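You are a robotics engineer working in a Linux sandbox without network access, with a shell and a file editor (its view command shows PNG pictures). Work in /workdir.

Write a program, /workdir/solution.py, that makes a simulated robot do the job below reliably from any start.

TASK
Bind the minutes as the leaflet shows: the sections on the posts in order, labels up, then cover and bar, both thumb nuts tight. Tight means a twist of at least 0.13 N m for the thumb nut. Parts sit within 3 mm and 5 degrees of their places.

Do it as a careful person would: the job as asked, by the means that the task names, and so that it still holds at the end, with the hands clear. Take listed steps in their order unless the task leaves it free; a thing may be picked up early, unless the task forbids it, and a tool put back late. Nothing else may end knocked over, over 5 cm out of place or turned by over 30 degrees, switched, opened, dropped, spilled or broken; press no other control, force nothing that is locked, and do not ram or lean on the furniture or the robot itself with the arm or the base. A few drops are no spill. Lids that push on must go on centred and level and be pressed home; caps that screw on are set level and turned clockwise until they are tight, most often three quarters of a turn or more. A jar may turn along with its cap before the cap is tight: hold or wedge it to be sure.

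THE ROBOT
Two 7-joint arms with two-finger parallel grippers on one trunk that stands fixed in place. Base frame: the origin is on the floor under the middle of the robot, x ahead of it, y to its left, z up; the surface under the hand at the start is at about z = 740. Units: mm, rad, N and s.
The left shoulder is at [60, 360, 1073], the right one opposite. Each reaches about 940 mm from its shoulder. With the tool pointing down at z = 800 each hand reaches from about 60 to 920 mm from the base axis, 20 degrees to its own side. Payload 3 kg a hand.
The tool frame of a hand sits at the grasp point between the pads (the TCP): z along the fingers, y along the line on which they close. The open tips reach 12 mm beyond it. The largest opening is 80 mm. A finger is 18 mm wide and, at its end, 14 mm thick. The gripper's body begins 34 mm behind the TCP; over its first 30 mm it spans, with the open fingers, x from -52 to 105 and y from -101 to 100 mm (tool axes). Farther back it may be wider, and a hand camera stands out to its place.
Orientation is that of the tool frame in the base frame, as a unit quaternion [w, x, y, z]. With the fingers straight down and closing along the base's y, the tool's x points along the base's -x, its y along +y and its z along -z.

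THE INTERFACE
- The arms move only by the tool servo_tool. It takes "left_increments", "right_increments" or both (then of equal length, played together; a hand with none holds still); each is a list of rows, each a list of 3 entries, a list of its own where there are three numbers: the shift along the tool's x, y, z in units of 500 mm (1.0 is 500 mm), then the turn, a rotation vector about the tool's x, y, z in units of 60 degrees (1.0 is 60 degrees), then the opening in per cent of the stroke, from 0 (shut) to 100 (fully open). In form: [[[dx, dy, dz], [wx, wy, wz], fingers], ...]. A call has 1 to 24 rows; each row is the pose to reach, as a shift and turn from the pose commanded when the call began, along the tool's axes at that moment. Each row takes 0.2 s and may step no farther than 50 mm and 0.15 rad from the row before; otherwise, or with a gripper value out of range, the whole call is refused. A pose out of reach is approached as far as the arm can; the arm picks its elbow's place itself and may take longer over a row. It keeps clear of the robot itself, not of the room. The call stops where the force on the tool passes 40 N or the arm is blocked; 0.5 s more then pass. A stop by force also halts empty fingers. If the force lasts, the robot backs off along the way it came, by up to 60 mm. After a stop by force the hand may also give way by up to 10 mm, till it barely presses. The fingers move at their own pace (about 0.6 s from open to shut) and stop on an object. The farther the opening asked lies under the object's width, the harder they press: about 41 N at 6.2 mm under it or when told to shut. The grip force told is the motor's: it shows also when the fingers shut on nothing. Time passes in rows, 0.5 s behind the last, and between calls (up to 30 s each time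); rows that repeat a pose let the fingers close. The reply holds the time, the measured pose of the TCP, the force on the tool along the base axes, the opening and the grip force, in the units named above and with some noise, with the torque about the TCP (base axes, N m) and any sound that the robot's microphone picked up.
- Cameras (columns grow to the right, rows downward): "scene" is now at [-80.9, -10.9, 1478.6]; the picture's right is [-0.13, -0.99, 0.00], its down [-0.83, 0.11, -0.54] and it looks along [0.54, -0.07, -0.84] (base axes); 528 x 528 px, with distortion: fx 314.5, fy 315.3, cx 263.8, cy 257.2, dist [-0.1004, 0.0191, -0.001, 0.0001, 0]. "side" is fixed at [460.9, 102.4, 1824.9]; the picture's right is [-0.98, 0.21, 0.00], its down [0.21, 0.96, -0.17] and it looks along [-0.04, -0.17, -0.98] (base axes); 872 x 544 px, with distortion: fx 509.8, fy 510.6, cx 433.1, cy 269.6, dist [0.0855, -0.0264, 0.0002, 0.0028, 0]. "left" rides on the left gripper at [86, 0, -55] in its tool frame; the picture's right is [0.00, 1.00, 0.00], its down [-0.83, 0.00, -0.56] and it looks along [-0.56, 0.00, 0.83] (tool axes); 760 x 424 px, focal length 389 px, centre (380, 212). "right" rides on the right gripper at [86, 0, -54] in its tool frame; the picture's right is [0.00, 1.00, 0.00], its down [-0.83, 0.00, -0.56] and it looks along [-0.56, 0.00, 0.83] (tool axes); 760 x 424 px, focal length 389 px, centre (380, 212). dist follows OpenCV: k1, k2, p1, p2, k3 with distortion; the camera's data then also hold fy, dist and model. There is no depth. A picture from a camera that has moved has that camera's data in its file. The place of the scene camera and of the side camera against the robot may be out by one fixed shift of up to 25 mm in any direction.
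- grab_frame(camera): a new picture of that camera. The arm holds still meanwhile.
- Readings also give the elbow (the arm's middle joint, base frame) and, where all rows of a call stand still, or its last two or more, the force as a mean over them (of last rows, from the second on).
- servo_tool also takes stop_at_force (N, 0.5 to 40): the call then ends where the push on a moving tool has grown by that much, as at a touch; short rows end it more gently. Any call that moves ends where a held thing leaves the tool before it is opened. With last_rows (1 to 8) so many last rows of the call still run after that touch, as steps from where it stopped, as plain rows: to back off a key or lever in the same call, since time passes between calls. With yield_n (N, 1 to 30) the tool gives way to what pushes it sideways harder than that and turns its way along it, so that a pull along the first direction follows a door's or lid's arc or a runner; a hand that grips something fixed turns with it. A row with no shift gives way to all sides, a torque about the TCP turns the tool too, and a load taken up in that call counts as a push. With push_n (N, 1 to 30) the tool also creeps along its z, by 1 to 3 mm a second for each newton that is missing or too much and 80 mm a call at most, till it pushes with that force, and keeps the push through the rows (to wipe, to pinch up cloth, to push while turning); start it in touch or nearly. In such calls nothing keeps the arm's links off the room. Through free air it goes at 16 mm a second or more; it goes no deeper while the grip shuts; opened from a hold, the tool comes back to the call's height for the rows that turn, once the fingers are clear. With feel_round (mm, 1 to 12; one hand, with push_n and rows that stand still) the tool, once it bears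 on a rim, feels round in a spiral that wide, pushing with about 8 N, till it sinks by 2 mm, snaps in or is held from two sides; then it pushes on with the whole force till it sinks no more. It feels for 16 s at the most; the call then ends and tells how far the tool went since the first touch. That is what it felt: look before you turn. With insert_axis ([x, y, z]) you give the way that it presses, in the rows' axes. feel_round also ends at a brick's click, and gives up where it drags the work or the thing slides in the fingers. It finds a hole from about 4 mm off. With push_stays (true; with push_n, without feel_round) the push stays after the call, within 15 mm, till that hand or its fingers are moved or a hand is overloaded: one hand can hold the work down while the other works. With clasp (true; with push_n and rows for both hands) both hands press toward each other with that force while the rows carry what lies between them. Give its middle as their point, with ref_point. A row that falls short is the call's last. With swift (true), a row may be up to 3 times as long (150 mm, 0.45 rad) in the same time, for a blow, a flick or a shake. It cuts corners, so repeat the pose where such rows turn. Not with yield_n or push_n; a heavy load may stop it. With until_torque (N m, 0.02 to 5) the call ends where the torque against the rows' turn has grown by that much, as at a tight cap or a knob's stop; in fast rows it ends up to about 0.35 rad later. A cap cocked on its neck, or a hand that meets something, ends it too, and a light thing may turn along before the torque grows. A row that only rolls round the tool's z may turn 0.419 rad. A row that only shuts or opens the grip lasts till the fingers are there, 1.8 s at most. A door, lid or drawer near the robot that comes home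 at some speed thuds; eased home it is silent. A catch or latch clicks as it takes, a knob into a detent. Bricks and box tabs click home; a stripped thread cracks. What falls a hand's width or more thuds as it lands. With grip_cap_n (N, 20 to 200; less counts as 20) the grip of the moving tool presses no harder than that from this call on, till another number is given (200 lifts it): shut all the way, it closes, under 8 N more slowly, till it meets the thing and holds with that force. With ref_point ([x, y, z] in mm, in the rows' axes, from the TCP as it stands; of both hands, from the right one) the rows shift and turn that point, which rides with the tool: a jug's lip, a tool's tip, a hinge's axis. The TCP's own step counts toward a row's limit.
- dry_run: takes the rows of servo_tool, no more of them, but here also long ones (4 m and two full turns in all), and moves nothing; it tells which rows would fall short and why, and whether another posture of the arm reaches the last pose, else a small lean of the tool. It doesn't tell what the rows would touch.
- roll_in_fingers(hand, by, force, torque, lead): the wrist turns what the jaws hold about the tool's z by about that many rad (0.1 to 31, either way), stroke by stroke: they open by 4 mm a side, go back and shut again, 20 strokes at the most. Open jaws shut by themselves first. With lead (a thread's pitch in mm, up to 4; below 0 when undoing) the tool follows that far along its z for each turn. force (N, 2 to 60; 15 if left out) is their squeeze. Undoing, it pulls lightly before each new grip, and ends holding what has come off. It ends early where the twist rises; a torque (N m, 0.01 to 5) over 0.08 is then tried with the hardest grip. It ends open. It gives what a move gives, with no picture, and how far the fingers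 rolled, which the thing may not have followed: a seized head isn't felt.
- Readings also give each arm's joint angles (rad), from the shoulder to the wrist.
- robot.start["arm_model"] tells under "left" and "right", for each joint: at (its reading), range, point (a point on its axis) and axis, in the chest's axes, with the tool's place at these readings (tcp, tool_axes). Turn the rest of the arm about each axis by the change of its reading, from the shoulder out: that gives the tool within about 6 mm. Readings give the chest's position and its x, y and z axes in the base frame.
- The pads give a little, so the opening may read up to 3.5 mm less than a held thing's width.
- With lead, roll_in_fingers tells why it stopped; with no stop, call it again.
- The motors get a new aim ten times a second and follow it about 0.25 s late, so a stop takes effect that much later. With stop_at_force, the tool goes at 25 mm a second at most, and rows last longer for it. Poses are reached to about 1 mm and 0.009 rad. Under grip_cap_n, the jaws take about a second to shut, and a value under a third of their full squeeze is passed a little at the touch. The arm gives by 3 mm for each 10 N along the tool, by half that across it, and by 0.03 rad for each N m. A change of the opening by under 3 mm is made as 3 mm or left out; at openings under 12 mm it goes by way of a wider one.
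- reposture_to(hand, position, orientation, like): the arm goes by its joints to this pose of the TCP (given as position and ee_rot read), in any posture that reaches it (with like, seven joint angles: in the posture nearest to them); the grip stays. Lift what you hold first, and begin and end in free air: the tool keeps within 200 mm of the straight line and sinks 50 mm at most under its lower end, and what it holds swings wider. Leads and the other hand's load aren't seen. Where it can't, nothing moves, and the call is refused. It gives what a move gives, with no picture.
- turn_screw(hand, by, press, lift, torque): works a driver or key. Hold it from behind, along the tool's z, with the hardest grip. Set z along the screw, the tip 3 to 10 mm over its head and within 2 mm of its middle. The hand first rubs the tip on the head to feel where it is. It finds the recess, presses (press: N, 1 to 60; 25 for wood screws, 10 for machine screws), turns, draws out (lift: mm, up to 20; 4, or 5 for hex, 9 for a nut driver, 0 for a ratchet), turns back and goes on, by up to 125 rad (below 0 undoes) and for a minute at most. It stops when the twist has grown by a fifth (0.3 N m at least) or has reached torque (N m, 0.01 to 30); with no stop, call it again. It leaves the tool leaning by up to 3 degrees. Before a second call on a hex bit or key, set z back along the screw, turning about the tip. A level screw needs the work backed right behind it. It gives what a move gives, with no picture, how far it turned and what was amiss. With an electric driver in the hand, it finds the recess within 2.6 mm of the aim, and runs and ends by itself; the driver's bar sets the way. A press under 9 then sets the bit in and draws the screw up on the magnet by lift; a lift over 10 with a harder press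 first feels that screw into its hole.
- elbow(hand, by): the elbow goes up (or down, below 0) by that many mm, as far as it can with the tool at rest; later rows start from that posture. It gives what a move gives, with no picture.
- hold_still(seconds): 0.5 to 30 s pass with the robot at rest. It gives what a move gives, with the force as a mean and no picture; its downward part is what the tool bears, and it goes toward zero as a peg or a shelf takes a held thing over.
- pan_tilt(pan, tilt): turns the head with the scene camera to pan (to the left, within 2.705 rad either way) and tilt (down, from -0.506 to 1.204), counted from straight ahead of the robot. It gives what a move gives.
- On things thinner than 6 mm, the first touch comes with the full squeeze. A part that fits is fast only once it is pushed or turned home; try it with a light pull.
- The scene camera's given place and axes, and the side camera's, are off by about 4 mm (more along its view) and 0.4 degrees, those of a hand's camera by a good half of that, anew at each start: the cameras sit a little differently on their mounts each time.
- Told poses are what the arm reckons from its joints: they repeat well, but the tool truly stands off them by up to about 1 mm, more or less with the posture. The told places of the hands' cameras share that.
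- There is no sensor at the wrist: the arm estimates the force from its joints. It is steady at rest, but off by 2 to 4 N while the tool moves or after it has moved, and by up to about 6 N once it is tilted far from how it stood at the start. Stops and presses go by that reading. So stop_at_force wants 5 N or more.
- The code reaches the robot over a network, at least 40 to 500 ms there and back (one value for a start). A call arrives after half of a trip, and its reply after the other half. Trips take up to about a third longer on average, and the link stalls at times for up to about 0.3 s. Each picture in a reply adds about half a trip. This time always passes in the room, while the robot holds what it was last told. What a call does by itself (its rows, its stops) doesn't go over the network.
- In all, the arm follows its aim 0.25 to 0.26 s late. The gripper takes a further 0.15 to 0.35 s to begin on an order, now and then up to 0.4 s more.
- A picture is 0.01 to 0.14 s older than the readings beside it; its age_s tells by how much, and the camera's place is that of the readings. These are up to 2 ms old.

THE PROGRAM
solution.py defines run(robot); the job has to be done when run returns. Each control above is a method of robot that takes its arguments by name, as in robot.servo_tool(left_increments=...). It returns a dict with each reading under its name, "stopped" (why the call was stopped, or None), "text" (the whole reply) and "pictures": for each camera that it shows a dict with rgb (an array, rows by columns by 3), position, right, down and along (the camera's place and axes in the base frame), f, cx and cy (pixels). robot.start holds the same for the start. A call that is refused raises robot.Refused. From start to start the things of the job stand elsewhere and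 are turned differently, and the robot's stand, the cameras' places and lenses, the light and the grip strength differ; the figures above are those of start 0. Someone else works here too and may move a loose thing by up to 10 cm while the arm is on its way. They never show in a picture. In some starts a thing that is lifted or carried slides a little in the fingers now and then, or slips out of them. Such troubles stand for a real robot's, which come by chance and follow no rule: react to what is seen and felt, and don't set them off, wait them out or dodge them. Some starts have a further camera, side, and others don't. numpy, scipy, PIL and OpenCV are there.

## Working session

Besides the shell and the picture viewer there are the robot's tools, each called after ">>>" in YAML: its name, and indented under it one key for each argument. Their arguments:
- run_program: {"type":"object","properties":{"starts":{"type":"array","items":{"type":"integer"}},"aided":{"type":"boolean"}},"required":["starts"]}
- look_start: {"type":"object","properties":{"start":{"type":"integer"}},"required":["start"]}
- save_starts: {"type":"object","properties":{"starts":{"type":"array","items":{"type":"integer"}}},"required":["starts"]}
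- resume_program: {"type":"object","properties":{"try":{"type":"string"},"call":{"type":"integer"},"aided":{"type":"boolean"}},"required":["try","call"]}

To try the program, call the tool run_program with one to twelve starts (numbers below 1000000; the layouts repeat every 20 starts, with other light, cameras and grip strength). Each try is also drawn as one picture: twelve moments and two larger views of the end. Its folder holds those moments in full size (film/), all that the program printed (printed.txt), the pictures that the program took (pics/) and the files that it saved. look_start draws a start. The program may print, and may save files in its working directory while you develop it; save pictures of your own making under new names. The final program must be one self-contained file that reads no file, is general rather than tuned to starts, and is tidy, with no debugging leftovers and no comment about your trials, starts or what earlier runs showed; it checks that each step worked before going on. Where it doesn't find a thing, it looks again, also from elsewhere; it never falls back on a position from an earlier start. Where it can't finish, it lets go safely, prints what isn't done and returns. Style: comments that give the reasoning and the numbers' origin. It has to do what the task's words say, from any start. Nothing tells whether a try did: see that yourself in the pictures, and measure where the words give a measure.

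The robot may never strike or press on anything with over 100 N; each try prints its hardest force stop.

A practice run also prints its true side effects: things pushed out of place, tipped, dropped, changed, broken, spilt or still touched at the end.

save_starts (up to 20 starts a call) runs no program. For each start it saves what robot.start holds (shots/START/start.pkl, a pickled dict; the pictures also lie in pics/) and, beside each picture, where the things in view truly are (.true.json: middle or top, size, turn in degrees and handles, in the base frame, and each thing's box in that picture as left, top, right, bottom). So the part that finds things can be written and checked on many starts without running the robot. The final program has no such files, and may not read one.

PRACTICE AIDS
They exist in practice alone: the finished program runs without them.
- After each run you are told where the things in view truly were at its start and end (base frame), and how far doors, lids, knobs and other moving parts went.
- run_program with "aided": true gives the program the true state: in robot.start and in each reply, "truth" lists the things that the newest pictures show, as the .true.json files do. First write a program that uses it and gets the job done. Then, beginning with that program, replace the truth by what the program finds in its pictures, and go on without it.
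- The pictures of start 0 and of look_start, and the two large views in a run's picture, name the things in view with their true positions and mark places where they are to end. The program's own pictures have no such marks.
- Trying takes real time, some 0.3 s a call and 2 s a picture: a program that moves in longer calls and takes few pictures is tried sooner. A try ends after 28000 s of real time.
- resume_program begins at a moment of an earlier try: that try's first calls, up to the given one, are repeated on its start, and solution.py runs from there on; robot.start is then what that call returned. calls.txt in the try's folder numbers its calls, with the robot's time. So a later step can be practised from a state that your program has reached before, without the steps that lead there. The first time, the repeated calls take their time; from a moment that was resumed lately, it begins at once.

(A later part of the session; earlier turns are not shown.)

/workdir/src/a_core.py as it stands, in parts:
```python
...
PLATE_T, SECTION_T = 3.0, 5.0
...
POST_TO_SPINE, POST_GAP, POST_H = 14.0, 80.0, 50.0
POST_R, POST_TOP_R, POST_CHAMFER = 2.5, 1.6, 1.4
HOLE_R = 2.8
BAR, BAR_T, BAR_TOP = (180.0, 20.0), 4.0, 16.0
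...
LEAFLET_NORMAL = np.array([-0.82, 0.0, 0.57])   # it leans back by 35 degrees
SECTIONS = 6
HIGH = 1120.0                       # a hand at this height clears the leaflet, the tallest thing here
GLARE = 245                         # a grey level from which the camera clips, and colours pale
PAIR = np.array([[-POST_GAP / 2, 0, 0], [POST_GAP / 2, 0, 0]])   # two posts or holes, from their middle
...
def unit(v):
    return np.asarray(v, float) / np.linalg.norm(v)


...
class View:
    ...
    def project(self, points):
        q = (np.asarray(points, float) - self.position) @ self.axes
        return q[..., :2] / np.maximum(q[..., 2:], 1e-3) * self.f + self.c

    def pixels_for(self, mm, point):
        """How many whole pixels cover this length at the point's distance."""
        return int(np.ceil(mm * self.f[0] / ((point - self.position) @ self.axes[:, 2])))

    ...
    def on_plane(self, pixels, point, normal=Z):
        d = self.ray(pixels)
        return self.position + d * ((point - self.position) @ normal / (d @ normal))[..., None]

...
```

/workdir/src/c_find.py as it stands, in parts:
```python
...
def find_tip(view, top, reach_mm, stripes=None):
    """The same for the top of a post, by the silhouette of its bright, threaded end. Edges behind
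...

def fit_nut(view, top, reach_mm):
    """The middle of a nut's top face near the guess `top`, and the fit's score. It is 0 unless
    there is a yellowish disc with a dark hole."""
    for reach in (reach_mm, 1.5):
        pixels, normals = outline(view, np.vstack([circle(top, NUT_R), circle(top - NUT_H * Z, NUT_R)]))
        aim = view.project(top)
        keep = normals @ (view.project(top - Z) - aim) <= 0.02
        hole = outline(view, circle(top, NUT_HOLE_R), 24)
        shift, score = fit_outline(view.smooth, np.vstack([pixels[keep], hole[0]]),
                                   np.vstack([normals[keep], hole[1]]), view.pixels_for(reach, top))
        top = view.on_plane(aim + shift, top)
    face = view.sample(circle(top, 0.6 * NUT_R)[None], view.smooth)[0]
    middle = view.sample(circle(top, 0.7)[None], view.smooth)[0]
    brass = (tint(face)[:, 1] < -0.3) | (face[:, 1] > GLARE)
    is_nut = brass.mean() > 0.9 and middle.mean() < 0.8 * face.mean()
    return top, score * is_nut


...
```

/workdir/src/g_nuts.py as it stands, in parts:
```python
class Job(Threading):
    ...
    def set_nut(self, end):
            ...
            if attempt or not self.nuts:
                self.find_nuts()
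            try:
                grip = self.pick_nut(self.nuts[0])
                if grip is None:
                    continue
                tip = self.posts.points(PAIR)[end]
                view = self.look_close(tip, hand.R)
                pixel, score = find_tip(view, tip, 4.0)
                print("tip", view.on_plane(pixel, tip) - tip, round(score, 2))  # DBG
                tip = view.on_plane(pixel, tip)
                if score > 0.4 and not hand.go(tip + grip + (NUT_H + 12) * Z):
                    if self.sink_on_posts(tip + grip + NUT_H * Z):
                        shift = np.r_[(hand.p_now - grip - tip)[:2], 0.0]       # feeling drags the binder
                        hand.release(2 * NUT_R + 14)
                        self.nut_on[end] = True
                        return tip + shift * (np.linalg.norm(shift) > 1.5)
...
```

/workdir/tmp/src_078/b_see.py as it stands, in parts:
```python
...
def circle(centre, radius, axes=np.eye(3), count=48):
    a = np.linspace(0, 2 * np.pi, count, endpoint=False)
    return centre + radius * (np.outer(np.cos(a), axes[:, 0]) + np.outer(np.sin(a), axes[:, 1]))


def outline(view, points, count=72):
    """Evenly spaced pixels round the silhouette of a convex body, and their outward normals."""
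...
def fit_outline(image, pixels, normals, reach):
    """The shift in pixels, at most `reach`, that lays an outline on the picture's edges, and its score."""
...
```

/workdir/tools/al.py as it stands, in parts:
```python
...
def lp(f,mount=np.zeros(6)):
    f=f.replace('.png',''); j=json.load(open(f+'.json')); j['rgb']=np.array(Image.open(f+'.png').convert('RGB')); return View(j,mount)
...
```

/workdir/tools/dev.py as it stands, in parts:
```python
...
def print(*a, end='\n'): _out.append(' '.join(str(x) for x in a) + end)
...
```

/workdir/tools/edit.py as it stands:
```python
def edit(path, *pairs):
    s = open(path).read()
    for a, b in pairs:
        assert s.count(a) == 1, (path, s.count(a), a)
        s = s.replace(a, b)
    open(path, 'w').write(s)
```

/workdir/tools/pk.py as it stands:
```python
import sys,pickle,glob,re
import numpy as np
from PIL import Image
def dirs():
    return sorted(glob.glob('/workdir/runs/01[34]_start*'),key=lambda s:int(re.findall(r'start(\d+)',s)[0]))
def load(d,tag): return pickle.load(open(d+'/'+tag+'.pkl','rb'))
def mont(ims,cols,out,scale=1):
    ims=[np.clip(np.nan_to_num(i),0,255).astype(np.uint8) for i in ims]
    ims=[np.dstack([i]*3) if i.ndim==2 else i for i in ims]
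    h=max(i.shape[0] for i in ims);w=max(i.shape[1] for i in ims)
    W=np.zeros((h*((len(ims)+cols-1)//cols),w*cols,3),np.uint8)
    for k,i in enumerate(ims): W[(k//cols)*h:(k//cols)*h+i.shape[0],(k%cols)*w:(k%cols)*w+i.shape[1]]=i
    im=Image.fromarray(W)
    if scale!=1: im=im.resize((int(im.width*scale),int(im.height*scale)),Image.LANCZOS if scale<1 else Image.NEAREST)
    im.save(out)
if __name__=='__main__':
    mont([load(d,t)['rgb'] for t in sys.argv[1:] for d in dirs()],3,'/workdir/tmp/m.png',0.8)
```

```bash
cd /workdir; cat src/e_fallen.py
```

```text
class Swing:
    """Poses in which one pad of the open hand turns a sheet up about its other long edge. `rim` is
    a point under the edge that rises, `out` points there in the sheet's plane, and `gap` is the
    free height under it."""

    def __init__(self, rim, out, normal, gap):
        self.rim, self.out, self.side = rim, out, np.cross(out, normal)
        up = unit(Z - self.side[2] * self.side)
        self.outward = np.cross(up, self.side)
        x = -self.side * np.sign(self.side[0])
        self.R = np.column_stack([x, np.cross(x, up), -up])
        # Half of the gap is for the leaning fingertip's own thickness, half for its depth under the rim.
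        lean = np.interp(gap, (1, 14, 30, 40, 110), (2, 30, 30, 50, 72))
        self.leans, self.depths = (lean, max(lean, 35)), (min(gap / 2, 15), 15)
        # From this rise on, the shutting finger's 40 mm bring the sheet in line with the hand.
        self.last = max(90 - self.leans[1] - np.degrees(40 / SECTION_HEIGHT + np.arcsin(out @ up)), 1.0)

    def pose(self, rise, squeeze=0.0):
        """Friction has to carry the rim till the pad is a ramp under it; so long it is squeezed."""
        lean = rot(self.side, -np.interp(rise, (5, 22), self.leans))
        depth, out, R = np.interp(rise, (15, 30), self.depths), rot(self.side, rise) @ self.out, lean @ self.R
        rim = self.rim + SECTION_HEIGHT * (out - self.out) + SECTION_T * np.sin(np.radians(rise)) * self.outward
        return rim - squeeze * (rise < 20) * out + (depth - FINGER_TIP) * R[:, 2] - 40 * lean @ self.outward, R


class Taking(Bench):
    """Getting hold of a sheet by its top edge: in the rack, or where it has fallen."""

    def shift_binder(self, away):
        """The back lies loose. Two fingertips push it by its posts till these stand `away` from
        the rack, or as near to that as the bar's rests allow. Returns whether they had to."""
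        for pushes in range(3):
            P, hand, way = self.posts, self.left, self.rack.R @ Y
            distance = min(away - self.rack.local(P.origin)[1], (self.rests.origin - P.origin) @ way - 48)
            if abs(distance) < 20:
                return pushes > 0
            side = np.sign(distance)
            low, touch = self.stack - POST_H + FINGER_TIP + 12, side * (FINGER[0] / 2 + POST_R)
            hand.asked = POST_GAP - FINGER[1]
            hand.travel(P.at(0, -touch - 8 * side, low), P.R @ ACROSS, P.origin[2] + 45)
            hand.go(P.origin + (distance - touch) * way + low * Z, self.rack.R @ ACROSS, step=8.0,
                    stop_at_force=20)
            self.posts = Frame([*(hand.p + touch * way)[:2], P.origin[2]], self.rack.yaw)
            hand.follow([(hand.p - 8 * side * way, hand.R), (hand.p - 8 * side * way + 80 * Z, hand.R)])
            hand.asked = 80.0
            self.measure_posts(8.0)
        raise Trouble("the binder does not slide")

    def pinch(self, at, upright, opening=22.0):
        """Comes down over a sheet's edge with the TCP to the frame `at`, and shuts the fingers.
        A sheet that leans is first pushed till the TCP is at `upright`. Open by 22 mm, the fingers
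        fit between the neighbours."""
        hand = self.right
        hand.asked = opening
        hand.travel(at.at(0, 0, 44), at.R @ DOWN, self.floor + CARRY)
        if not hand.go(at.origin, step=15.0, settle=1, stop_at_force=15):
            if np.linalg.norm(upright - at.origin) > 3:
                hand.go(upright, step=5.0, settle=1, stop_at_force=6)
            if hand.grip(SECTION_T):
                return True
        hand.release(opening)
        hand.lift(50)
        return False

    def beside_tab(self, colour):
        """The x on a sheet's top edge nearest to its middle where the fingers clear the tab."""
        tab, clear = self.slots[colour][1], (TAB_WIDTH + FINGER[0]) / 2 + 6
        return 0.0 if tab is None or abs(tab) > clear else tab - np.sign(tab or 1) * clear

    def see_edge(self, colour, guess):
        """The frame on a standing sheet's top edge, seen from straight above, or None."""
        self.right.asked = 80.0
        for x, reach_x, reach_y in ((-100, 0, 10), (-60, 110, 14)):
            view = self.look_from(self.right, guess.at(x, 0, 255), guess.at(5), guess.R @ Y, self.floor + CARRY)
            seen, score = find_edge(view, guess, reach_x, reach_y, colour == "navy")
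            print("edge", guess.local(seen.origin).round(1), round(score, 2))  # DBG
            if score > 0.4:
                return seen
        return None

    def take_from_slot(self, colour):
        """Returns the grip, or None. A grip is the TCP's x along the top edge and its depth under it."""
        edge, x = self.see_edge(colour, self.slots[colour][0]), self.beside_tab(colour)
        if edge is None:
            return None
        at = Frame(edge.at(x, 0, -SHEET_GRIP), edge.yaw)
        return (x, SHEET_GRIP) if self.pinch(at, at.origin) else None

    # ------------------------------------------------------------ after a slip

    def standing(self, but):
        """Where the other sheets stand in the rack, along its y."""
        return [self.rack.local(edge.origin)[1] for colour, (edge, _) in self.slots.items() if colour != but]

    def survey_rack(self):
        """Between its neighbours a sheet shows little, so the right camera looks in from three places."""
        rack = self.rack
        self.park(self.left)
        self.right.asked = 80.0
        views = [self.look_from(self.right, rack.at(-40, y, 420), rack.at(0, y / 4 - 85), rack.R @ Y, HIGH)
                 for y in (50, -115, -280)]
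        self.park(self.right)
        return views

    def find_sheet(self, colour):
        """The middle of a loose sheet's upper face, its axes, and whether its label shows. The rim in
        the left camera's views gives any pose to about a mm, unless the rack hides much of it."""
        rack, foot, views, seen, poses = self.rack, self.leaflet_foot(), self.survey_rack(), [], []
        self.left.asked = 80.0
        for eye, y, right in (((0, 300, 260), 80, X), ((-60, 200, 430), 90, Y), ((-60, 20, 430), -40, Y),
                              ((0, 110, 330), -170, X), ((-60, -50, 450), -170, Y)):
            views.append(self.look_from(self.left, rack.at(*eye), rack.at(0, y), rack.R @ right,
                                        self.floor + 260, settle=2))
            rim = sheet_rim(views[-1], colour, foot)
            seen += [(views[-1], rim)] * (len(rim) > 50)
            if len(views) >= 6 and len(seen) >= 2:
                middle, axes, share = fit_sheet(*zip(*seen), size_of(colour))
                print("sheet", len(seen), rack.local(middle), axes[:, 0], axes[:, 2], round(share, 2))  # DBG
                if middle[2] - abs(axes[2, 1]) * SECTION_HEIGHT / 2 > self.floor - 15:
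                    poses = [(middle, axes, np.mean([shows_label(view, middle, axes) for view, _ in seen]) > 0.3)]
                    if share > 0.7:
                        break
        shapes = Silhouettes(views, [sheet_mask(view, colour, foot) for view in views], rack, self.standing(colour))
        poses.append((*shapes.fit_standing(), True))
        overlaps = [shapes.overlap(middle, axes) for middle, axes, _ in poses]
        print("in rack", rack.local(poses[-1][0]), poses[-1][1][:, 1], np.round(overlaps, 2))  # DBG
        if max(overlaps) < 0.3:
            raise Trouble(f"the {colour} sheet is not in sight")
        return poses[np.argmax(overlaps)]

    def take_leaning(self, colour, foot, up, yaw):
        """Takes a sheet that stands in or by the rack. Where it leans on another, only its tab is free."""
        height = size_of(colour)[1]
        foot[2] = self.floor if foot[2] < self.floor + 20 else foot[2]
        edge = Frame(foot + height * up, yaw)
        self.park(self.left)
        if any(abs(self.rack.local(edge.origin)[1] - y) < 24 for y in self.standing(colour)):
            x, depth = self.slots[colour][1], -TAB_HEIGHT - 3
            at = Frame(edge.at(x, 0, -depth), yaw)
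            return (x, depth) if self.pinch(at, at.origin, 40.0) else None
        edge, x = self.see_edge(colour, edge) or edge, self.beside_tab(colour)
        strip = (FINGER_TIP + SHEET_GRIP) / 2       # the fingers straddle the middle of what they reach over
        at = Frame(edge.at(x) - strip * up + (strip - SHEET_GRIP) * Z, edge.yaw)
        upright = edge.at(x) - height * up + (height - SHEET_GRIP) * Z
        return (x, SHEET_GRIP) if self.pinch(at, upright) else None

    def drag(self, middle, axes, goal, aside=0.0):
        """Two fingertips press on a sheet, `aside` from its middle, and take that middle to the frame `goal`."""
        sheet, normal = Frame(middle, yaw_of(axes)), axes[:, 2]
        hand, across, height = self.left, ACROSS, self.floor + CARRY_LOW
        if self.rack.local(middle)[1] < 0:                      # over the rack, the right arm reaches better
            self.park(self.left)
            hand, across, height = self.right, rot(Z, 180) @ ACROSS, self.floor + CARRY
        clear = 10 + 60 * abs(normal[0]) + FINGER[0] / 2 * abs(normal[1] / normal[2])
        hand.asked = 80.0
        hand.travel(sheet.at(aside, 0, FINGER_TIP + clear), sheet.R @ across, height)
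        hand.lift(-15 - clear, step=4.0, stop_at_force=5)
        hand.go(np.r_[goal.at(aside)[:2], hand.p[2]], goal.R @ across, step=5.0, turn=0.05,
                push_n=6, stop_at_force=15)
        hand.lift(70)

    def bring_near(self, middle, axes, goal, aside=0.0):
        """Drags a sheet unless it is about at the goal. Returns whether it had to."""
        x, y, _ = goal.local(middle)
        print("off", np.round([x, y, yaw_of(axes) - goal.yaw], 1))  # DBG
        far = abs(x) > 20 or abs(y) > 10 or abs(yaw_of(axes) - goal.yaw) > 12
        if far:
            self.drag(middle, axes, goal, aside)
        return far

    def press_down(self, height):
        """Two fingertips between the posts push down a sheet that has caught on them."""
        P, hand = self.posts, self.left
        hand.asked = 30.0
        hand.travel(P.at(0, 0, FINGER_TIP + 15), P.R @ ACROSS, P.origin[2] + 45)
        hand.go(P.at(0, 0, FINGER_TIP + height - POST_H + 1), step=5.0, stop_at_force=10)
        hand.go(P.at(0, 0, 60))
        hand.asked = 80.0

    def turn_on_post(self, colour, middle, axes):
        """A sheet that is on one post only is turned about it, a little past square, so that the other
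        hole drops over its tip, and then pressed down. Returns whether the sheet is such a one."""
        P = self.posts
        holes = middle + (PAIR + [0, HOLE_TO_EDGE - size_of(colour)[1] / 2, 0]) @ axes.T
        gaps = np.linalg.norm((holes - P.points(PAIR))[:, :2], axis=1)
        print("on post", gaps)  # DBG
        if gaps.min() > 4:
            return False
        post, turn = P.points(PAIR)[np.argmin(gaps)], P.yaw - yaw_of(axes)
        turn += 5 * np.sign(turn)
        if gaps.max() > 2.5:
            self.drag(middle, axes, Frame(post + rot(Z, turn) @ (middle - post), yaw_of(axes) + turn))
        self.press_down(self.stack + thickness_of(colour))
        return True

    def tip_up(self, swing, push):
        """One pad pushes a lying sheet, by `push` at most, till its other edge is stopped. Then it
        turns the sheet up, the fingers shut, and the hand rises till the sheet hangs from it.
        Returns whether it holds the sheet."""
        hand, outward, (start, R) = self.right, swing.outward, swing.pose(0)
        self.park(self.left)
        hand.asked = 80.0
        hand.travel(start + 130 * Z, self.rack.R @ DOWN, self.floor + CARRY)
        hand.tilt_to(hand.p, R)
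        hand.travel(start + 8 * outward - (swing.depths[0] + 10) * R[:, 2], R, hand.p[2], settle=2)
        hand.go(start + 8 * outward - Z, step=3.0, settle=2, stop_at_force=15)
        print("down", hand.p_now - start, hand.force, swing.leans, swing.depths)  # DBG
        over = max(hand.p_now[2] - start[2], 0.0) * Z           # off what the fingertip has met
        hand.go(start + 8 * outward + over, settle=2)
        for _ in range(3):                                      # a stop short of the rim is no touch
            stopped = hand.go(start - push * outward + over, step=2.0, stop_at_force=8)
            print("touch", stopped and stopped[:30], hand.p_now - start, hand.force)  # DBG
            if not stopped or (hand.p_now - start) @ outward < 2:
                break
        swing.rim = swing.rim + over + ((hand.p_now - start) @ outward) * outward
        rises = [rise for rise in (0, 0, 0, 2, 5, 10, 15, 22) if rise < swing.last] + [swing.last]
        hand.follow([swing.pose(rise, 1.2) for rise in rises], step=3.0, turn=0.03)
        if not hand.grip(SECTION_T, slack=15.0):                # till its foot is free it may sit cocked
            hand.release(80.0)
        print("tipped", hand.opening, hand.force)  # DBG
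        hand.go(hand.p + 20 * outward + 70 * Z, step=15.0)
        hand.go(np.r_[(hand.p + 40 * outward)[:2], max(swing.rim[2] + 180, self.floor + CARRY_LOW)])
        hand.go(hand.p, self.rack.R @ DOWN)
        if outward[1] > 0:                                      # out of the left hand's way
            hand.travel(self.rack.at(0, 25, CARRY), hand.R, self.floor + CARRY)
        return hand.holding

    def take_from_stack(self, colour, middle, axes, label_up):
        """Returns the grip on a sheet that lies on the stack, or None after a step toward it. Its
        foot needs a stop, the posts if its label is up, else the rack, and its top edge has to overhang."""
        P, height, out = self.posts, size_of(colour)[1], axes[:, 1] * (-1 if label_up else 1)
        x, foot = self.beside_tab(colour), middle - height / 2 * out
        y = -POST_R - 3 - height / 2 if label_up else RACK_FACE - NEAR + height / 2
        if self.rack.local(foot)[1] < RACK_FACE + 6 and foot[2] > self.floor + RACK_PLATE[1] - 5:
            y += 30                                 # first off the plate that its foot lies on
        if self.bring_near(middle, axes, Frame(P.at(0, y), P.yaw)) or self.shift_binder(ROOM if label_up else NEAR):
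            return None
        # The stack's known height tells the rim's better than the pictures do.
        rim = middle + height / 2 * out - thickness_of(colour) * axes[:, 2] + x * axes[:, 0]
        rise = self.stack * (1 if label_up else height / (-HOLE_TO_EDGE - P.local(foot)[1]))
        rim[2], gap = self.floor + rise, rise if label_up else rise - self.stack
        square = rot(Z, P.yaw - yaw_of(axes))       # as the push against the stop will turn it
        swing = Swing(rim, square @ out, square @ axes[:, 2], min(gap, 30.0))
        return (x, SHEET_GRIP) if self.tip_up(swing, 40.0) else None

    def take_from_top(self, colour, middle, axes):
        """The same for a sheet that lies on the rack's plates, or on the standing sheets."""
        half, x = size_of(colour)[1] / 2, self.beside_tab(colour)
        rim = middle + axes @ [x, half, -thickness_of(colour)]
        nearest = max(self.standing(colour), default=-np.inf)
        y, aside = max(RACK_FACE + 28, nearest + 2 * half - 3) - half, 0.0      # it overhangs by 28 mm or more
        if middle[2] > self.floor + 100:            # pressed over the tabs under it, it passes the next one
            under = [tab for edge, tab in self.slots.values()
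                     if tab is not None and abs((edge.origin - middle) @ axes[:, 1]) < half]
            y, aside = nearest + 28 - half, np.median(under or [0.0])
        if self.bring_near(middle, axes, Frame(self.rack.at(0, y), self.rack.yaw), aside):
            return None
        swing = Swing(rim, axes[:, 1], axes[:, 2], rim[2] - self.floor)
        return (x, SHEET_GRIP) if self.tip_up(swing, 0.0) else None

    def take_fallen(self, colour, middle, axes, label_up):
        """Returns the grip on a fallen sheet, or None after a step toward it."""
        half, up = size_of(colour)[1] / 2, axes[:, 1] * np.sign(axes[2, 1])
        foot, front = middle - half * up, middle + half * axes[:, 1] - thickness_of(colour) * axes[:, 2]
        if axes[2, 2] < 0.6 and self.rack.local(foot)[1] < BY_RACK:
            return self.take_leaning(colour, foot, up, yaw_of(axes))
        if label_up and self.turn_on_post(colour, middle, axes):
            return None
        if front[2] > self.floor + self.stack - 4 and self.posts.local(front)[1] > 10 - HOLE_TO_EDGE:
            return self.take_from_stack(colour, middle, axes, label_up)
        if front[2] > self.floor + self.stack - 4 and self.posts.local(front)[1] > -35 - HOLE_TO_EDGE:
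            if self.shift_binder(NEAR):             # only a tab or a corner holds it up: the stack goes under
                return None
        if axes[2, 2] < 0.85 and self.rack.local(foot)[1] >= BY_RACK:
            self.shift_binder(HOLE_TO_EDGE + 22)    # it leans like a ladder; the back pushes its foot in
            return None
        return self.take_from_top(colour, middle, axes)
```

```bash
cd /workdir; cat tools/al.py | head -40; python tmp/tipfit.py
```

```text
import sys,glob; sys.path.insert(0,'/workdir/tools')
from pk import *
for _f in sorted(glob.glob('/workdir/src/[a-y]_*.py')): exec(compile(open(_f).read(),_f,'exec'))
np.set_printoptions(precision=2,suppress=True,linewidth=200)
import json
from PIL import Image
def lp(f,mount=np.zeros(6)):
    f=f.replace('.png',''); j=json.load(open(f+'.json')); j['rgb']=np.array(Image.open(f+'.png').convert('RGB')); return View(j,mount)
def overlay(v,uv,pts,half=(20,25),k=6):
    u,w=np.round(uv).astype(int)
    im=cv2.resize(np.pad(v.rgb,((80,80),(80,80),(0,0)))[w+80-half[1]:w+80+half[1],u+80-half[0]:u+80+half[0]],None,fx=k,fy=k,interpolation=cv2.INTER_NEAREST)
    for q in pts: cv2.circle(im,tuple(np.round((q-[u-half[0],w-half[1]]+.5)*k).astype(int).tolist()),1,(0,255,255),-1)
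    return im
def tipline(v,top,uv):
    body=np.vstack([circle(top,POST_TOP_R),circle(top-POST_CHAMFER*Z,POST_R),circle(top-8*Z,POST_R)])
    return outline(v,body,40)[0]+uv-v.project(top)
import pickle,os
def logof(d): return pickle.load(open(d+'/log.pkl','rb'))
def grabs(d):
    """(log entry, png file) for each grab_frame; matched by camera position order"""
    L=[e for e in logof(d) if e['name']=='grab_frame']
    fs=sorted((f for f in glob.glob(d+'/pics/*.png') if not os.path.basename(f).startswith('000')),key=lambda f:int(os.path.basename(f).split('_')[0]))
    fs=fs[len(fs)-len(L):]
    return list(zip(L,fs))
def truth(e,name): return [t for t in e['reply'].get('truth',[]) if name in t['name']]
[ 0.41  0.3   0.31  0.62  0.78  0.58 -0.56  0.19  0.25  0.41] 
 [ 0.04  0.01  0.01  0.51  0.61  0.47 -2.11 -6.78 -2.51 -1.63] 
 [ 2.63  4.83  5.4   0.72  0.89  0.68  2.5   7.    3.97 12.61] 11
```

```bash
cd /workdir; cat > tmp/tipfit2.py <<'EOF'
import sys; sys.path.insert(0,'tools')
from al import *
S=pickle.load(open('tmp/tipset.pkl','rb'))
def whole(view,top,reach_mm):
    body=np.vstack([circle(top,POST_TOP_R),circle(top-POST_CHAMFER*Z,POST_R),circle(top-10*Z,HOLE_R)])
    px,n=outline(view,body); s,sc=fit_outline(view.smooth,px,n,view.pixels_for(reach_mm,top))
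    return view.project(top)+s,sc
rows=[]
for f,mount,g,name in S:
    v=lp(f,mount); a,sa=find_tip(v,g,4.0); c,sc=whole(v,g,4.0)
    tc=v.on_plane(c,g); d,sd=find_tip(v,tc,0.3)
    ta,td=v.on_plane(a,g),v.on_plane(d,g)
    dirn=unit((g-v.position)*[1,1,0]); side=np.cross(Z,dirn)
    rows.append([(tc-ta)@dirn,(tc-ta)@side,(td-ta)@dirn,(td-ta)@side,(td-tc)@dirn,sa,sc,sd])
    if max(np.abs(rows[-1][:4]))>0.7: print(name,np.round(rows[-1],2))
r=np.array(rows); print(np.median(r,0)); print(np.percentile(r,[10,90],axis=0))
EOF
python tmp/tipfit2.py
```

```text
083418 [ 2.75  0.01  2.39  0.15 -0.37  0.55  0.5   0.38]
083421 [ 4.79 -0.6   5.14 -0.82  0.35  0.59  0.47  0.5 ]
085439 [ 0.76  0.02 -0.02  0.02 -0.78  0.56  0.6   0.54]
086450 [ 2.02  1.07  1.93  1.17 -0.09  0.56  0.55  0.57]
092447 [ 2.   -0.02  2.43 -0.22  0.44  0.56  0.54  0.51]
092456 [ 0.84  0.02 -0.02 -0.07 -0.86  0.59  0.56  0.57]
092458 [ 2.17  1.31  1.85  1.3  -0.31  0.54  0.52  0.53]
092471 [ 0.72 -0.08  0.02 -0.08 -0.7   0.55  0.55  0.55]
[ 0.14  0.08 -0.    0.02 -0.13  0.62  0.58  0.61]
[[-0.2  -0.07 -0.04 -0.05 -0.54  0.56  0.53  0.56]
 [ 0.59  0.28  0.06  0.08  0.22  0.67  0.63  0.67]]
```

```bash
cd /workdir; cat > tmp/ed1.py <<'EOF'
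import sys; sys.path.insert(0,'tools')
from edit import edit
edit('src/c_find.py',
('''def fit_nut(view, top, reach_mm):''','''def find_stub(view, top, reach_mm):
    """The same for a post that stands out of the bar. Against that bright ground a turn of its thread
    can pass for its top, so it is first placed by its whole outline, with the rim of the bar's hole."""
    body = np.vstack([circle(top, POST_TOP_R), circle(top - POST_CHAMFER * Z, POST_R),
                      circle(top - STUB_H * Z, HOLE_R)])
    shift, score = fit_outline(view.smooth, *outline(view, body), view.pixels_for(reach_mm, top))
    return find_tip(view, view.on_plane(view.project(top) + shift, top), 0.3)[0], score


def fit_nut(view, top, reach_mm):'''))
edit('src/a_core.py',
('''SECTIONS = 6
''','''SECTIONS = 6
STUB_H = POST_H - 2 * PLATE_T - SECTIONS * SECTION_T - BAR_T    # what is left of a post over the bar
'''))
edit('src/g_nuts.py',('pixel, score = find_tip(view, tip, 4.0)','pixel, score = find_stub(view, tip, 4.0)'))
EOF
python tmp/ed1.py; ./mk.sh x6 && echo BUILT; ./mk.sh && awk 'length>112{print FILENAME": "FNR": "length}' solution.py; ./mk.sh x6 && echo BUILT
```

```text
BUILT
solution.py: 1173: 114
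solution.py: 1176: 116
solution.py: 1200: 113
solution.py: 1283: 116
BUILT
```

>>> run_program:
  starts: [480,481,482,483,484,485,486,487,488,489,490,491]

```text
start 480: the program ran to its end; ended at 666 s after 371 calls; force stops 0; side effects: none; picture: runs/093_start480/film.png
truly, at the start (base frame, mm): orange section middle [408.0, -268.0, 829.0], turned 41.0 degrees; purple section middle [408.0, -385.0, 829.0], turned 40.0 degrees; blue section middle [408.0, -190.0, 829.0], turned 40.0 degrees; green section middle [408.0, -307.0, 829.0], turned 39.0 degrees; yellow section middle [408.0, -229.0, 829.0], turned 38.0 degrees; red section middle [408.0, -346.0, 829.0], turned 38.0 degrees; binder cover middle [408.0, -424.0, 825.0], turned -52.0 degrees; clamp bar middle [418.0, 160.0, 763.0], turned -90.0 degrees; thumb nut middle [484.0, 328.0, 756.0], turned 1.0 degrees; thumb nut middle [319.0, 235.0, 756.0], turned 61.0 degrees; binder leaflet middle [715.0, -41.0, 873.0], turned -79.0 degrees; binder back middle [423.0, -30.0, 774.0], turned -90.0 degrees; binding board middle [388.0, -50.0, 764.0], turned -90.0 degrees; white lead middle [494.0, -640.0, 743.0]; white plug middle [585.0, -604.0, 747.0], turned -90.0 degrees; white plug middle [585.0, -676.0, 747.0], turned -90.0 degrees
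truly, at the end (base frame, mm): orange section middle [425.0, -34.0, 755.0], turned -89.0 degrees; purple section middle [425.0, -34.0, 760.0], turned -89.0 degrees; blue section middle [425.0, -34.0, 765.0], turned -89.0 degrees; green section middle [425.0, -33.0, 770.0], turned -89.0 degrees; yellow section middle [424.0, -34.0, 775.0], turned -89.0 degrees; red section middle [424.0, -34.0, 780.0], turned -89.0 degrees; binder cover middle [424.0, -28.0, 784.0], turned -89.0 degrees; clamp bar middle [424.0, 34.0, 787.0], turned -89.0 degrees; thumb nut middle [383.0, 34.0, 796.0], turned -165.0 degrees; thumb nut middle [463.0, 35.0, 796.0], turned -153.0 degrees; white lead middle [494.0, -640.0, 743.0]; white plug middle [585.0, -604.0, 747.0], turned -90.0 degrees; white plug middle [585.0, -676.0, 747.0], turned -90.0 degrees; loudspeaker middle [713.0, -600.0, 816.0], turned -90.0 degrees
DONE [] slips 0 hookfails 0

start 481: the program ran to its end; ended at 669 s after 381 calls; force stops 0; side effects: none; picture: runs/093_start481/film.png
truly, at the start (base frame, mm): orange section middle [558.0, -168.0, 829.0], turned 39.0 degrees; purple section middle [558.0, -285.0, 829.0], turned 38.0 degrees; blue section middle [558.0, -90.0, 829.0], turned 37.0 degrees; green section middle [558.0, -207.0, 829.0], turned 37.0 degrees; yellow section middle [558.0, -129.0, 829.0], turned 36.0 degrees; red section middle [558.0, -246.0, 829.0], turned 36.0 degrees; binder cover middle [558.0, -324.0, 825.0], turned -52.0 degrees; clamp bar middle [568.0, 260.0, 763.0], turned -90.0 degrees; thumb nut middle [691.0, 250.0, 756.0], turned 149.0 degrees; thumb nut middle [435.0, 351.0, 756.0], turned 85.0 degrees; binder back middle [573.0, 70.0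, 774.0], turned -90.0 degrees; binding board middle [538.0, 50.0, 764.0], turned -90.0 degrees; white lead middle [644.0, -540.0, 743.0]; binder leaflet middle [821.0, -41.0, 873.0], turned -93.0 degrees; white plug middle [735.0, -504.0, 747.0], turned -90.0 degrees; white plug middle [735.0, -576.0, 747.0], turned -90.0 degrees
truly, at the end (base frame, mm): orange section middle [573.0, 66.0, 755.0], turned -90.0 degrees; purple section middle [574.0, 66.0, 760.0], turned -90.0 degrees; blue section middle [574.0, 66.0, 765.0], turned -90.0 degrees; green section middle [574.0, 66.0, 770.0], turned -90.0 degrees; yellow section middle [574.0, 66.0, 775.0], turned -90.0 degrees; red section middle [574.0, 66.0, 780.0], turned -90.0 degrees; binder cover middle [574.0, 72.0, 784.0], turned -90.0 degrees; clamp bar middle [573.0, 134.0, 787.0], turned -90.0 degrees; thumb nut middle [613.0, 134.0, 796.0], turned -81.0 degrees; thumb nut middle [533.0, 134.0, 796.0], turned -74.0 degrees; white lead middle [644.0, -540.0, 743.0]
DONE [] slips 0 hookfails 0

start 482: the program ran to its end; ended at 853 s after 423 calls; force stops 0; side effects: none; picture: runs/093_start482/film.png
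truly, at the start (base frame, mm): orange section middle [558.0, -268.0, 829.0], turned 49.0 degrees; purple section middle [558.0, -385.0, 829.0], turned 48.0 degrees; blue section middle [558.0, -190.0, 829.0], turned 47.0 degrees; green section middle [558.0, -307.0, 829.0], turned 46.0 degrees; yellow section middle [558.0, -229.0, 829.0], turned 45.0 degrees; red section middle [558.0, -346.0, 829.0], turned 44.0 degrees; binder cover middle [558.0, -424.0, 825.0], turned -59.0 degrees; clamp bar middle [568.0, 160.0, 763.0], turned -90.0 degrees; thumb nut middle [470.0, 301.0, 756.0], turned -37.0 degrees; thumb nut middle [466.0, 233.0, 756.0], turned -8.0 degrees; binder back middle [573.0, -30.0, 774.0], turned -90.0 degrees; binder leaflet middle [859.0, -99.0, 873.0], turned -101.0 degrees; binding board middle [538.0, -50.0, 764.0], turned -90.0 degrees; white lead middle [644.0, -640.0, 743.0]; white plug middle [735.0, -604.0, 747.0], turned -90.0 degrees; white plug middle [735.0, -676.0, 747.0], turned -90.0 degrees
truly, at the end (base frame, mm): orange section middle [573.0, -35.0, 755.0], turned -90.0 degrees; purple section middle [572.0, -35.0, 760.0], turned -90.0 degrees; blue section middle [572.0, -35.0, 765.0], turned -90.0 degrees; green section middle [572.0, -35.0, 770.0], turned -90.0 degrees; yellow section middle [572.0, -35.0, 775.0], turned -90.0 degrees; red section middle [572.0, -35.0, 780.0], turned -90.0 degrees; binder cover middle [572.0, -29.0, 784.0], turned -90.0 degrees; clamp bar middle [571.0, 34.0, 787.0], turned -90.0 degrees; thumb nut middle [532.0, 33.0, 796.0], turned 152.0 degrees; thumb nut middle [612.0, 34.0, 796.0], turned 129.0 degrees; white lead middle [644.0, -640.0, 743.0]
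DONE ['navy@196'] slips 1 hookfails 0

start 483: the program ran to its end; ended at 732 s after 426 calls; force stops 0; side effects: none; picture: runs/093_start483/film.png
truly, at the start (base frame, mm): orange section middle [408.0, -218.0, 829.0], turned 44.0 degrees; purple section middle [408.0, -335.0, 829.0], turned 43.0 degrees; blue section middle [408.0, -140.0, 829.0], turned 43.0 degrees; green section middle [408.0, -257.0, 829.0], turned 42.0 degrees; yellow section middle [408.0, -179.0, 829.0], turned 41.0 degrees; red section middle [408.0, -296.0, 829.0], turned 40.0 degrees; binder cover middle [408.0, -374.0, 825.0], turned -57.0 degrees; clamp bar middle [418.0, 210.0, 763.0], turned -90.0 degrees; thumb nut middle [295.0, 331.0, 756.0], turned 95.0 degrees; thumb nut middle [404.0, 149.0, 756.0], turned -96.0 degrees; binder leaflet middle [673.0, 7.0, 873.0], turned -93.0 degrees; binder back middle [423.0, 20.0, 774.0], turned -90.0 degrees; binding board middle [388.0, 0.0, 764.0], turned -90.0 degrees; white plug middle [585.0, -554.0, 747.0], turned -90.0 degrees; white lead middle [494.0, -590.0, 743.0]; loudspeaker middle [713.0, -550.0, 816.0], turned -90.0 degrees
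truly, at the end (base frame, mm): orange section middle [423.0, 14.0, 755.0], turned -89.0 degrees; purple section middle [422.0, 14.0, 760.0], turned -89.0 degrees; blue section middle [422.0, 14.0, 765.0], turned -89.0 degrees; green section middle [422.0, 14.0, 770.0], turned -89.0 degrees; yellow section middle [422.0, 14.0, 775.0], turned -89.0 degrees; red section middle [423.0, 14.0, 780.0], turned -89.0 degrees; binder cover middle [423.0, 19.0, 784.0], turned -90.0 degrees; clamp bar middle [422.0, 81.0, 787.0], turned -90.0 degrees; thumb nut middle [382.0, 81.0, 796.0], turned -82.0 degrees; thumb nut middle [462.0, 82.0, 796.0], turned 40.0 degrees; white lead middle [494.0, -590.0, 743.0]; white plug middle [585.0, -554.0, 747.0], turned -90.0 degrees; white plug middle [585.0, -626.0, 747.0], turned -90.0 degrees; loudspeaker middle [713.0, -550.0, 816.0], turned -90.0 degrees
DONE ['orange@51'] slips 1 hookfails 0

start 484: the program ran to its end; ended at 729 s after 395 calls; force stops 0; side effects: none; picture: runs/093_start484/film.png
truly, at the start (base frame, mm): orange section middle [508.0, -268.0, 829.0], turned 35.0 degrees; purple section middle [508.0, -385.0, 829.0], turned 35.0 degrees; blue section middle [508.0, -190.0, 829.0], turned 34.0 degrees; green section middle [508.0, -307.0, 829.0], turned 34.0 degrees; yellow section middle [508.0, -229.0, 829.0], turned 33.0 degrees; red section middle [508.0, -346.0, 829.0], turned 32.0 degrees; binder cover middle [508.0, -424.0, 825.0], turned -51.0 degrees; clamp bar middle [518.0, 160.0, 763.0], turned -90.0 degrees; thumb nut middle [635.0, 107.0, 756.0], turned 123.0 degrees; thumb nut middle [435.0, 78.0, 756.0], turned 126.0 degrees; binder leaflet middle [777.0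, -3.0, 873.0], turned -86.0 degrees; binder back middle [523.0, -30.0, 774.0], turned -90.0 degrees; white plug middle [685.0, -604.0, 747.0], turned -90.0 degrees; white lead middle [594.0, -640.0, 743.0]; binding board middle [488.0, -50.0, 764.0], turned -90.0 degrees; white plug middle [685.0, -676.0, 747.0], turned -90.0 degrees
truly, at the end (base frame, mm): orange section middle [522.0, -37.0, 755.0], turned -90.0 degrees; purple section middle [522.0, -37.0, 760.0], turned -90.0 degrees; blue section middle [522.0, -37.0, 765.0], turned -90.0 degrees; green section middle [523.0, -37.0, 770.0], turned -90.0 degrees; yellow section middle [523.0, -37.0, 775.0], turned -90.0 degrees; red section middle [522.0, -37.0, 780.0], turned -90.0 degrees; binder cover middle [522.0, -32.0, 784.0], turned -90.0 degrees; clamp bar middle [522.0, 30.0, 787.0], turned -90.0 degrees; thumb nut middle [482.0, 30.0, 796.0], turned -56.0 degrees; thumb nut middle [562.0, 31.0, 796.0], turned -112.0 degrees; white lead middle [594.0, -640.0, 743.0]
DONE [] slips 0 hookfails 0

start 485: the program ran to its end; ended at 926 s after 470 calls; force stops 0; side effects: none; picture: runs/093_start485/film.png
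truly, at the start (base frame, mm): orange section middle [558.0, -168.0, 829.0], turned 41.0 degrees; purple section middle [558.0, -285.0, 829.0], turned 40.0 degrees; blue section middle [558.0, -90.0, 829.0], turned 39.0 degrees; green section middle [558.0, -207.0, 829.0], turned 39.0 degrees; yellow section middle [558.0, -129.0, 829.0], turned 38.0 degrees; red section middle [558.0, -246.0, 829.0], turned 37.0 degrees; binder cover middle [558.0, -324.0, 825.0], turned -57.0 degrees; clamp bar middle [568.0, 260.0, 763.0], turned -90.0 degrees; thumb nut middle [589.0, 191.0, 756.0], turned -16.0 degrees; thumb nut middle [439.0, 163.0, 756.0], turned -99.0 degrees; binder back middle [573.0, 70.0, 774.0], turned -90.0 degrees; binding board middle [538.0, 50.0, 764.0], turned -90.0 degrees; binder leaflet middle [858.0, -2.0, 873.0], turned -83.0 degrees; white lead middle [644.0, -540.0, 743.0]
truly, at the end (base frame, mm): orange section middle [573.0, 64.0, 755.0], turned -90.0 degrees; purple section middle [572.0, 64.0, 760.0], turned -90.0 degrees; blue section middle [572.0, 64.0, 765.0], turned -90.0 degrees; green section middle [573.0, 64.0, 770.0], turned -90.0 degrees; yellow section middle [573.0, 64.0, 775.0], turned -90.0 degrees; red section middle [573.0, 64.0, 780.0], turned -90.0 degrees; binder cover middle [573.0, 70.0, 784.0], turned -90.0 degrees; clamp bar middle [572.0, 132.0, 787.0], turned -90.0 degrees; thumb nut middle [532.0, 132.0, 796.0], turned 178.0 degrees; thumb nut middle [612.0, 132.0, 796.0], turned 25.0 degrees; white lead middle [644.0, -540.0, 743.0]
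DONE ['orange@62', 'orange@92'] slips 3 hookfails 0

start 486: the program ran to its end; ended at 690 s after 381 calls; force stops 0; side effects: none; picture: runs/093_start486/film.png
truly, at the start (base frame, mm): orange section middle [458.0, -318.0, 829.0], turned 31.0 degrees; purple section middle [458.0, -435.0, 829.0], turned 31.0 degrees; blue section middle [458.0, -240.0, 829.0], turned 30.0 degrees; green section middle [458.0, -357.0, 829.0], turned 30.0 degrees; yellow section middle [458.0, -279.0, 829.0], turned 29.0 degrees; red section middle [458.0, -396.0, 829.0], turned 29.0 degrees; binder cover middle [458.0, -474.0, 825.0], turned -45.0 degrees; clamp bar middle [468.0, 110.0, 763.0], turned -90.0 degrees; thumb nut middle [573.0, 180.0, 756.0], turned -161.0 degrees; thumb nut middle [557.0, 43.0, 756.0], turned -68.0 degrees; binder leaflet middle [741.0, 5.0, 873.0], turned -92.0 degrees; binder back middle [473.0, -80.0, 774.0], turned -90.0 degrees; binding board middle [438.0, -100.0, 764.0], turned -90.0 degrees; white lead middle [544.0, -690.0, 743.0]; white plug middle [635.0, -654.0, 747.0], turned -90.0 degrees
truly, at the end (base frame, mm): orange section middle [475.0, -83.0, 755.0], turned -90.0 degrees; purple section middle [474.0, -83.0, 760.0], turned -90.0 degrees; blue section middle [474.0, -83.0, 765.0], turned -90.0 degrees; green section middle [475.0, -83.0, 770.0], turned -90.0 degrees; yellow section middle [475.0, -83.0, 775.0], turned -90.0 degrees; red section middle [474.0, -83.0, 780.0], turned -90.0 degrees; binder cover middle [475.0, -78.0, 784.0], turned -90.0 degrees; clamp bar middle [475.0, -15.0, 787.0], turned -90.0 degrees; thumb nut middle [434.0, -15.0, 796.0], turned 23.0 degrees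; thumb nut middle [514.0, -15.0, 796.0], turned 67.0 degrees; white lead middle [544.0, -690.0, 743.0]; white plug middle [635.0, -654.0, 747.0], turned -90.0 degrees; white plug middle [635.0, -726.0, 747.0], turned -90.0 degrees
DONE [] slips 0 hookfails 0

start 487: the program ran to its end; ended at 765 s after 379 calls; force stops 0; side effects: none; picture: runs/093_start487/film.png
truly, at the start (base frame, mm): orange section middle [608.0, -268.0, 829.0], turned 37.0 degrees; purple section middle [608.0, -385.0, 829.0], turned 36.0 degrees; blue section middle [608.0, -190.0, 829.0], turned 36.0 degrees; green section middle [608.0, -307.0, 829.0], turned 35.0 degrees; yellow section middle [608.0, -229.0, 829.0], turned 34.0 degrees; red section middle [608.0, -346.0, 829.0], turned 34.0 degrees; binder cover middle [608.0, -424.0, 825.0], turned -49.0 degrees; clamp bar middle [618.0, 160.0, 763.0], turned -90.0 degrees; thumb nut middle [689.0, 273.0, 756.0], turned 87.0 degrees; thumb nut middle [606.0, 212.0, 756.0], turned 91.0 degrees; binder back middle [623.0, -30.0, 774.0], turned -90.0 degrees; binding board middle [588.0, -50.0, 764.0], turned -90.0 degrees
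truly, at the end (base frame, mm): orange section middle [625.0, -38.0, 755.0], turned -90.0 degrees; purple section middle [625.0, -38.0, 760.0], turned -90.0 degrees; blue section middle [626.0, -38.0, 765.0], turned -90.0 degrees; green section middle [626.0, -38.0, 770.0], turned -90.0 degrees; yellow section middle [625.0, -38.0, 775.0], turned -90.0 degrees; red section middle [626.0, -38.0, 780.0], turned -90.0 degrees; binder cover middle [625.0, -32.0, 784.0], turned -90.0 degrees; clamp bar middle [626.0, 30.0, 787.0], turned -90.0 degrees; thumb nut middle [586.0, 31.0, 796.0], turned -76.0 degrees; thumb nut middle [666.0, 30.0, 796.0], turned -142.0 degrees
DONE [] slips 0 hookfails 0

start 488: the program ran to its end; ended at 901 s after 447 calls; force stops 0; side effects: minutes back tipped; picture: runs/093_start488/film.png
truly, at the start (base frame, mm): orange section middle [608.0, -218.0, 829.0], turned 38.0 degrees; purple section middle [608.0, -335.0, 829.0], turned 38.0 degrees; blue section middle [608.0, -140.0, 829.0], turned 37.0 degrees; green section middle [608.0, -257.0, 829.0], turned 37.0 degrees; yellow section middle [608.0, -179.0, 829.0], turned 36.0 degrees; red section middle [608.0, -296.0, 829.0], turned 35.0 degrees; binder cover middle [608.0, -374.0, 825.0], turned -49.0 degrees; clamp bar middle [618.0, 210.0, 763.0], turned -90.0 degrees; thumb nut middle [561.0, 369.0, 756.0], turned -43.0 degrees; thumb nut middle [708.0, 307.0, 756.0], turned -145.0 degrees; binder back middle [623.0, 20.0, 774.0], turned -90.0 degrees; binder leaflet middle [910.0, 56.0, 873.0], turned -97.0 degrees; binding board middle [588.0, 0.0, 764.0], turned -90.0 degrees
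truly, at the end (base frame, mm): orange section middle [430.0, -522.0, 821.0], turned 89.0 degrees; purple section middle [430.0, -517.0, 821.0], turned 89.0 degrees; blue section middle [429.0, -502.0, 820.0], turned 89.0 degrees; green section middle [431.0, -483.0, 819.0], turned 82.0 degrees; yellow section middle [419.0, -412.0, 792.0], turned 85.0 degrees; red section middle [608.0, -296.0, 829.0], turned 70.0 degrees; binder cover middle [608.0, -372.0, 825.0], turned 90.0 degrees; clamp bar middle [618.0, 210.0, 763.0], turned -90.0 degrees; thumb nut middle [561.0, 369.0, 756.0], turned -43.0 degrees; thumb nut middle [708.0, 307.0, 756.0], turned -145.0 degrees; binder back middle [429.0, -508.0, 815.0], turned 89.0 degrees
FAILED at call 441 ine 1471, in mend
    self.get_ready()
    ~~~~~~~~~~~~~~^^
  File "solution.py", line 1455, in get_ready
    self.measure_posts()
    ~~~~~~~~~~~~~~~~~~^^
  File "solution.py", line 930, in measure_posts
    raise Trouble("the posts are not in sight")
<run_path>.Trouble: the posts are not in sight
 ['blue@93', 'blue@118', 'yellow@218', 'yellow@241', 'yellow@265', 'yellow@363'] slips 2 hookfails 3

start 489: the program ran to its end; ended at 727 s after 381 calls; force stops 0; side effects: none; picture: runs/093_start489/film.png
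truly, at the start (base frame, mm): orange section middle [608.0, -268.0, 829.0], turned 32.0 degrees; purple section middle [608.0, -385.0, 829.0], turned 32.0 degrees; blue section middle [608.0, -190.0, 829.0], turned 31.0 degrees; green section middle [608.0, -307.0, 829.0], turned 31.0 degrees; yellow section middle [608.0, -229.0, 829.0], turned 30.0 degrees; red section middle [608.0, -346.0, 829.0], turned 30.0 degrees; binder cover middle [608.0, -424.0, 825.0], turned -46.0 degrees; clamp bar middle [618.0, 160.0, 763.0], turned -90.0 degrees; thumb nut middle [713.0, 313.0, 756.0], turned 110.0 degrees; thumb nut middle [698.0, 95.0, 756.0], turned -106.0 degrees; binder back middle [623.0, -30.0, 774.0], turned -90.0 degrees; binding board middle [588.0, -50.0, 764.0], turned -90.0 degrees; binder leaflet middle [881.0, -14.0, 873.0], turned -92.0 degrees
truly, at the end (base frame, mm): orange section middle [624.0, -35.0, 755.0], turned -90.0 degrees; purple section middle [624.0, -35.0, 760.0], turned -90.0 degrees; blue section middle [624.0, -35.0, 765.0], turned -90.0 degrees; green section middle [625.0, -35.0, 770.0], turned -90.0 degrees; yellow section middle [624.0, -35.0, 775.0], turned -90.0 degrees; red section middle [624.0, -35.0, 780.0], turned -90.0 degrees; binder cover middle [625.0, -30.0, 784.0], turned -90.0 degrees; clamp bar middle [625.0, 33.0, 787.0], turned -90.0 degrees; thumb nut middle [584.0, 33.0, 796.0], turned -60.0 degrees; thumb nut middle [664.0, 33.0, 796.0], turned 27.0 degrees
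DONE [] slips 0 hookfails 0

start 490: the program ran to its end; ended at 730 s after 382 calls; force stops 0; side effects: none; picture: runs/093_start490/film.png
truly, at the start (base frame, mm): orange section middle [408.0, -118.0, 829.0], turned 40.0 degrees; purple section middle [408.0, -235.0, 829.0], turned 39.0 degrees; blue section middle [408.0, -40.0, 829.0], turned 39.0 degrees; green section middle [408.0, -157.0, 829.0], turned 38.0 degrees; yellow section middle [408.0, -79.0, 829.0], turned 37.0 degrees; red section middle [408.0, -196.0, 829.0], turned 37.0 degrees; binder cover middle [408.0, -274.0, 825.0], turned -53.0 degrees; clamp bar middle [418.0, 310.0, 763.0], turned -90.0 degrees; thumb nut middle [382.0, 487.0, 756.0], turned -36.0 degrees; thumb nut middle [418.0, 257.0, 756.0], turned 144.0 degrees; binder leaflet middle [668.0, 167.0, 873.0], turned -90.0 degrees; loudspeaker middle [713.0, -450.0, 816.0], turned -90.0 degrees; white plug middle [585.0, -454.0, 747.0], turned -90.0 degrees; binder back middle [423.0, 120.0, 774.0], turned -90.0 degrees; white plug middle [585.0, -526.0, 747.0], turned -90.0 degrees; white lead middle [494.0, -490.0, 743.0]
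truly, at the end (base frame, mm): orange section middle [423.0, 112.0, 755.0], turned -90.0 degrees; purple section middle [423.0, 112.0, 760.0], turned -90.0 degrees; blue section middle [423.0, 112.0, 765.0], turned -90.0 degrees; green section middle [423.0, 112.0, 770.0], turned -90.0 degrees; yellow section middle [423.0, 112.0, 775.0], turned -90.0 degrees; red section middle [422.0, 112.0, 780.0], turned -90.0 degrees; binder cover middle [423.0, 118.0, 784.0], turned -90.0 degrees; clamp bar middle [422.0, 180.0, 787.0], turned -90.0 degrees; thumb nut middle [382.0, 180.0, 796.0], turned 137.0 degrees; thumb nut middle [462.0, 180.0, 796.0], turned -83.0 degrees; white lead middle [494.0, -490.0, 743.0]; white plug middle [585.0, -454.0, 747.0], turned -90.0 degrees; white plug middle [585.0, -526.0, 747.0], turned -90.0 degrees; loudspeaker middle [713.0, -450.0, 816.0], turned -90.0 degrees
DONE [] slips 0 hookfails 0

start 491: the program ran to its end; ended at 713 s after 377 calls; force stops 0; side effects: none; picture: runs/093_start491/film.png
truly, at the start (base frame, mm): orange section middle [458.0, -118.0, 829.0], turned 40.0 degrees; purple section middle [458.0, -235.0, 829.0], turned 40.0 degrees; blue section middle [458.0, -40.0, 829.0], turned 39.0 degrees; green section middle [458.0, -157.0, 829.0], turned 38.0 degrees; yellow section middle [458.0, -79.0, 829.0], turned 38.0 degrees; red section middle [458.0, -196.0, 829.0], turned 37.0 degrees; binder cover middle [458.0, -274.0, 825.0], turned -52.0 degrees; clamp bar middle [468.0, 310.0, 763.0], turned -90.0 degrees; thumb nut middle [560.0, 374.0, 756.0], turned 86.0 degrees; thumb nut middle [341.0, 393.0, 756.0], turned 44.0 degrees; binder leaflet middle [741.0, 137.0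, 873.0], turned -91.0 degrees; binder back middle [473.0, 120.0, 774.0], turned -90.0 degrees; white plug middle [635.0, -454.0, 747.0], turned -90.0 degrees; binding board middle [438.0, 100.0, 764.0], turned -90.0 degrees; white lead middle [544.0, -490.0, 743.0]; loudspeaker middle [763.0, -450.0, 816.0], turned -90.0 degrees
truly, at the end (base frame, mm): orange section middle [474.0, 116.0, 755.0], turned -90.0 degrees; purple section middle [474.0, 116.0, 760.0], turned -90.0 degrees; blue section middle [473.0, 116.0, 765.0], turned -90.0 degrees; green section middle [473.0, 116.0, 770.0], turned -90.0 degrees; yellow section middle [474.0, 116.0, 775.0], turned -90.0 degrees; red section middle [473.0, 116.0, 780.0], turned -90.0 degrees; binder cover middle [474.0, 121.0, 784.0], turned -90.0 degrees; clamp bar middle [472.0, 184.0, 787.0], turned -90.0 degrees; thumb nut middle [433.0, 184.0, 796.0], turned -86.0 degrees; thumb nut middle [513.0, 184.0, 796.0], turned 161.0 degrees; white lead middle [544.0, -490.0, 743.0]; white plug middle [635.0, -454.0, 747.0], turned -90.0 degrees; white plug middle [635.0, -526.0, 747.0], turned -90.0 degrees
DONE [] slips 0 hookfails 0
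```

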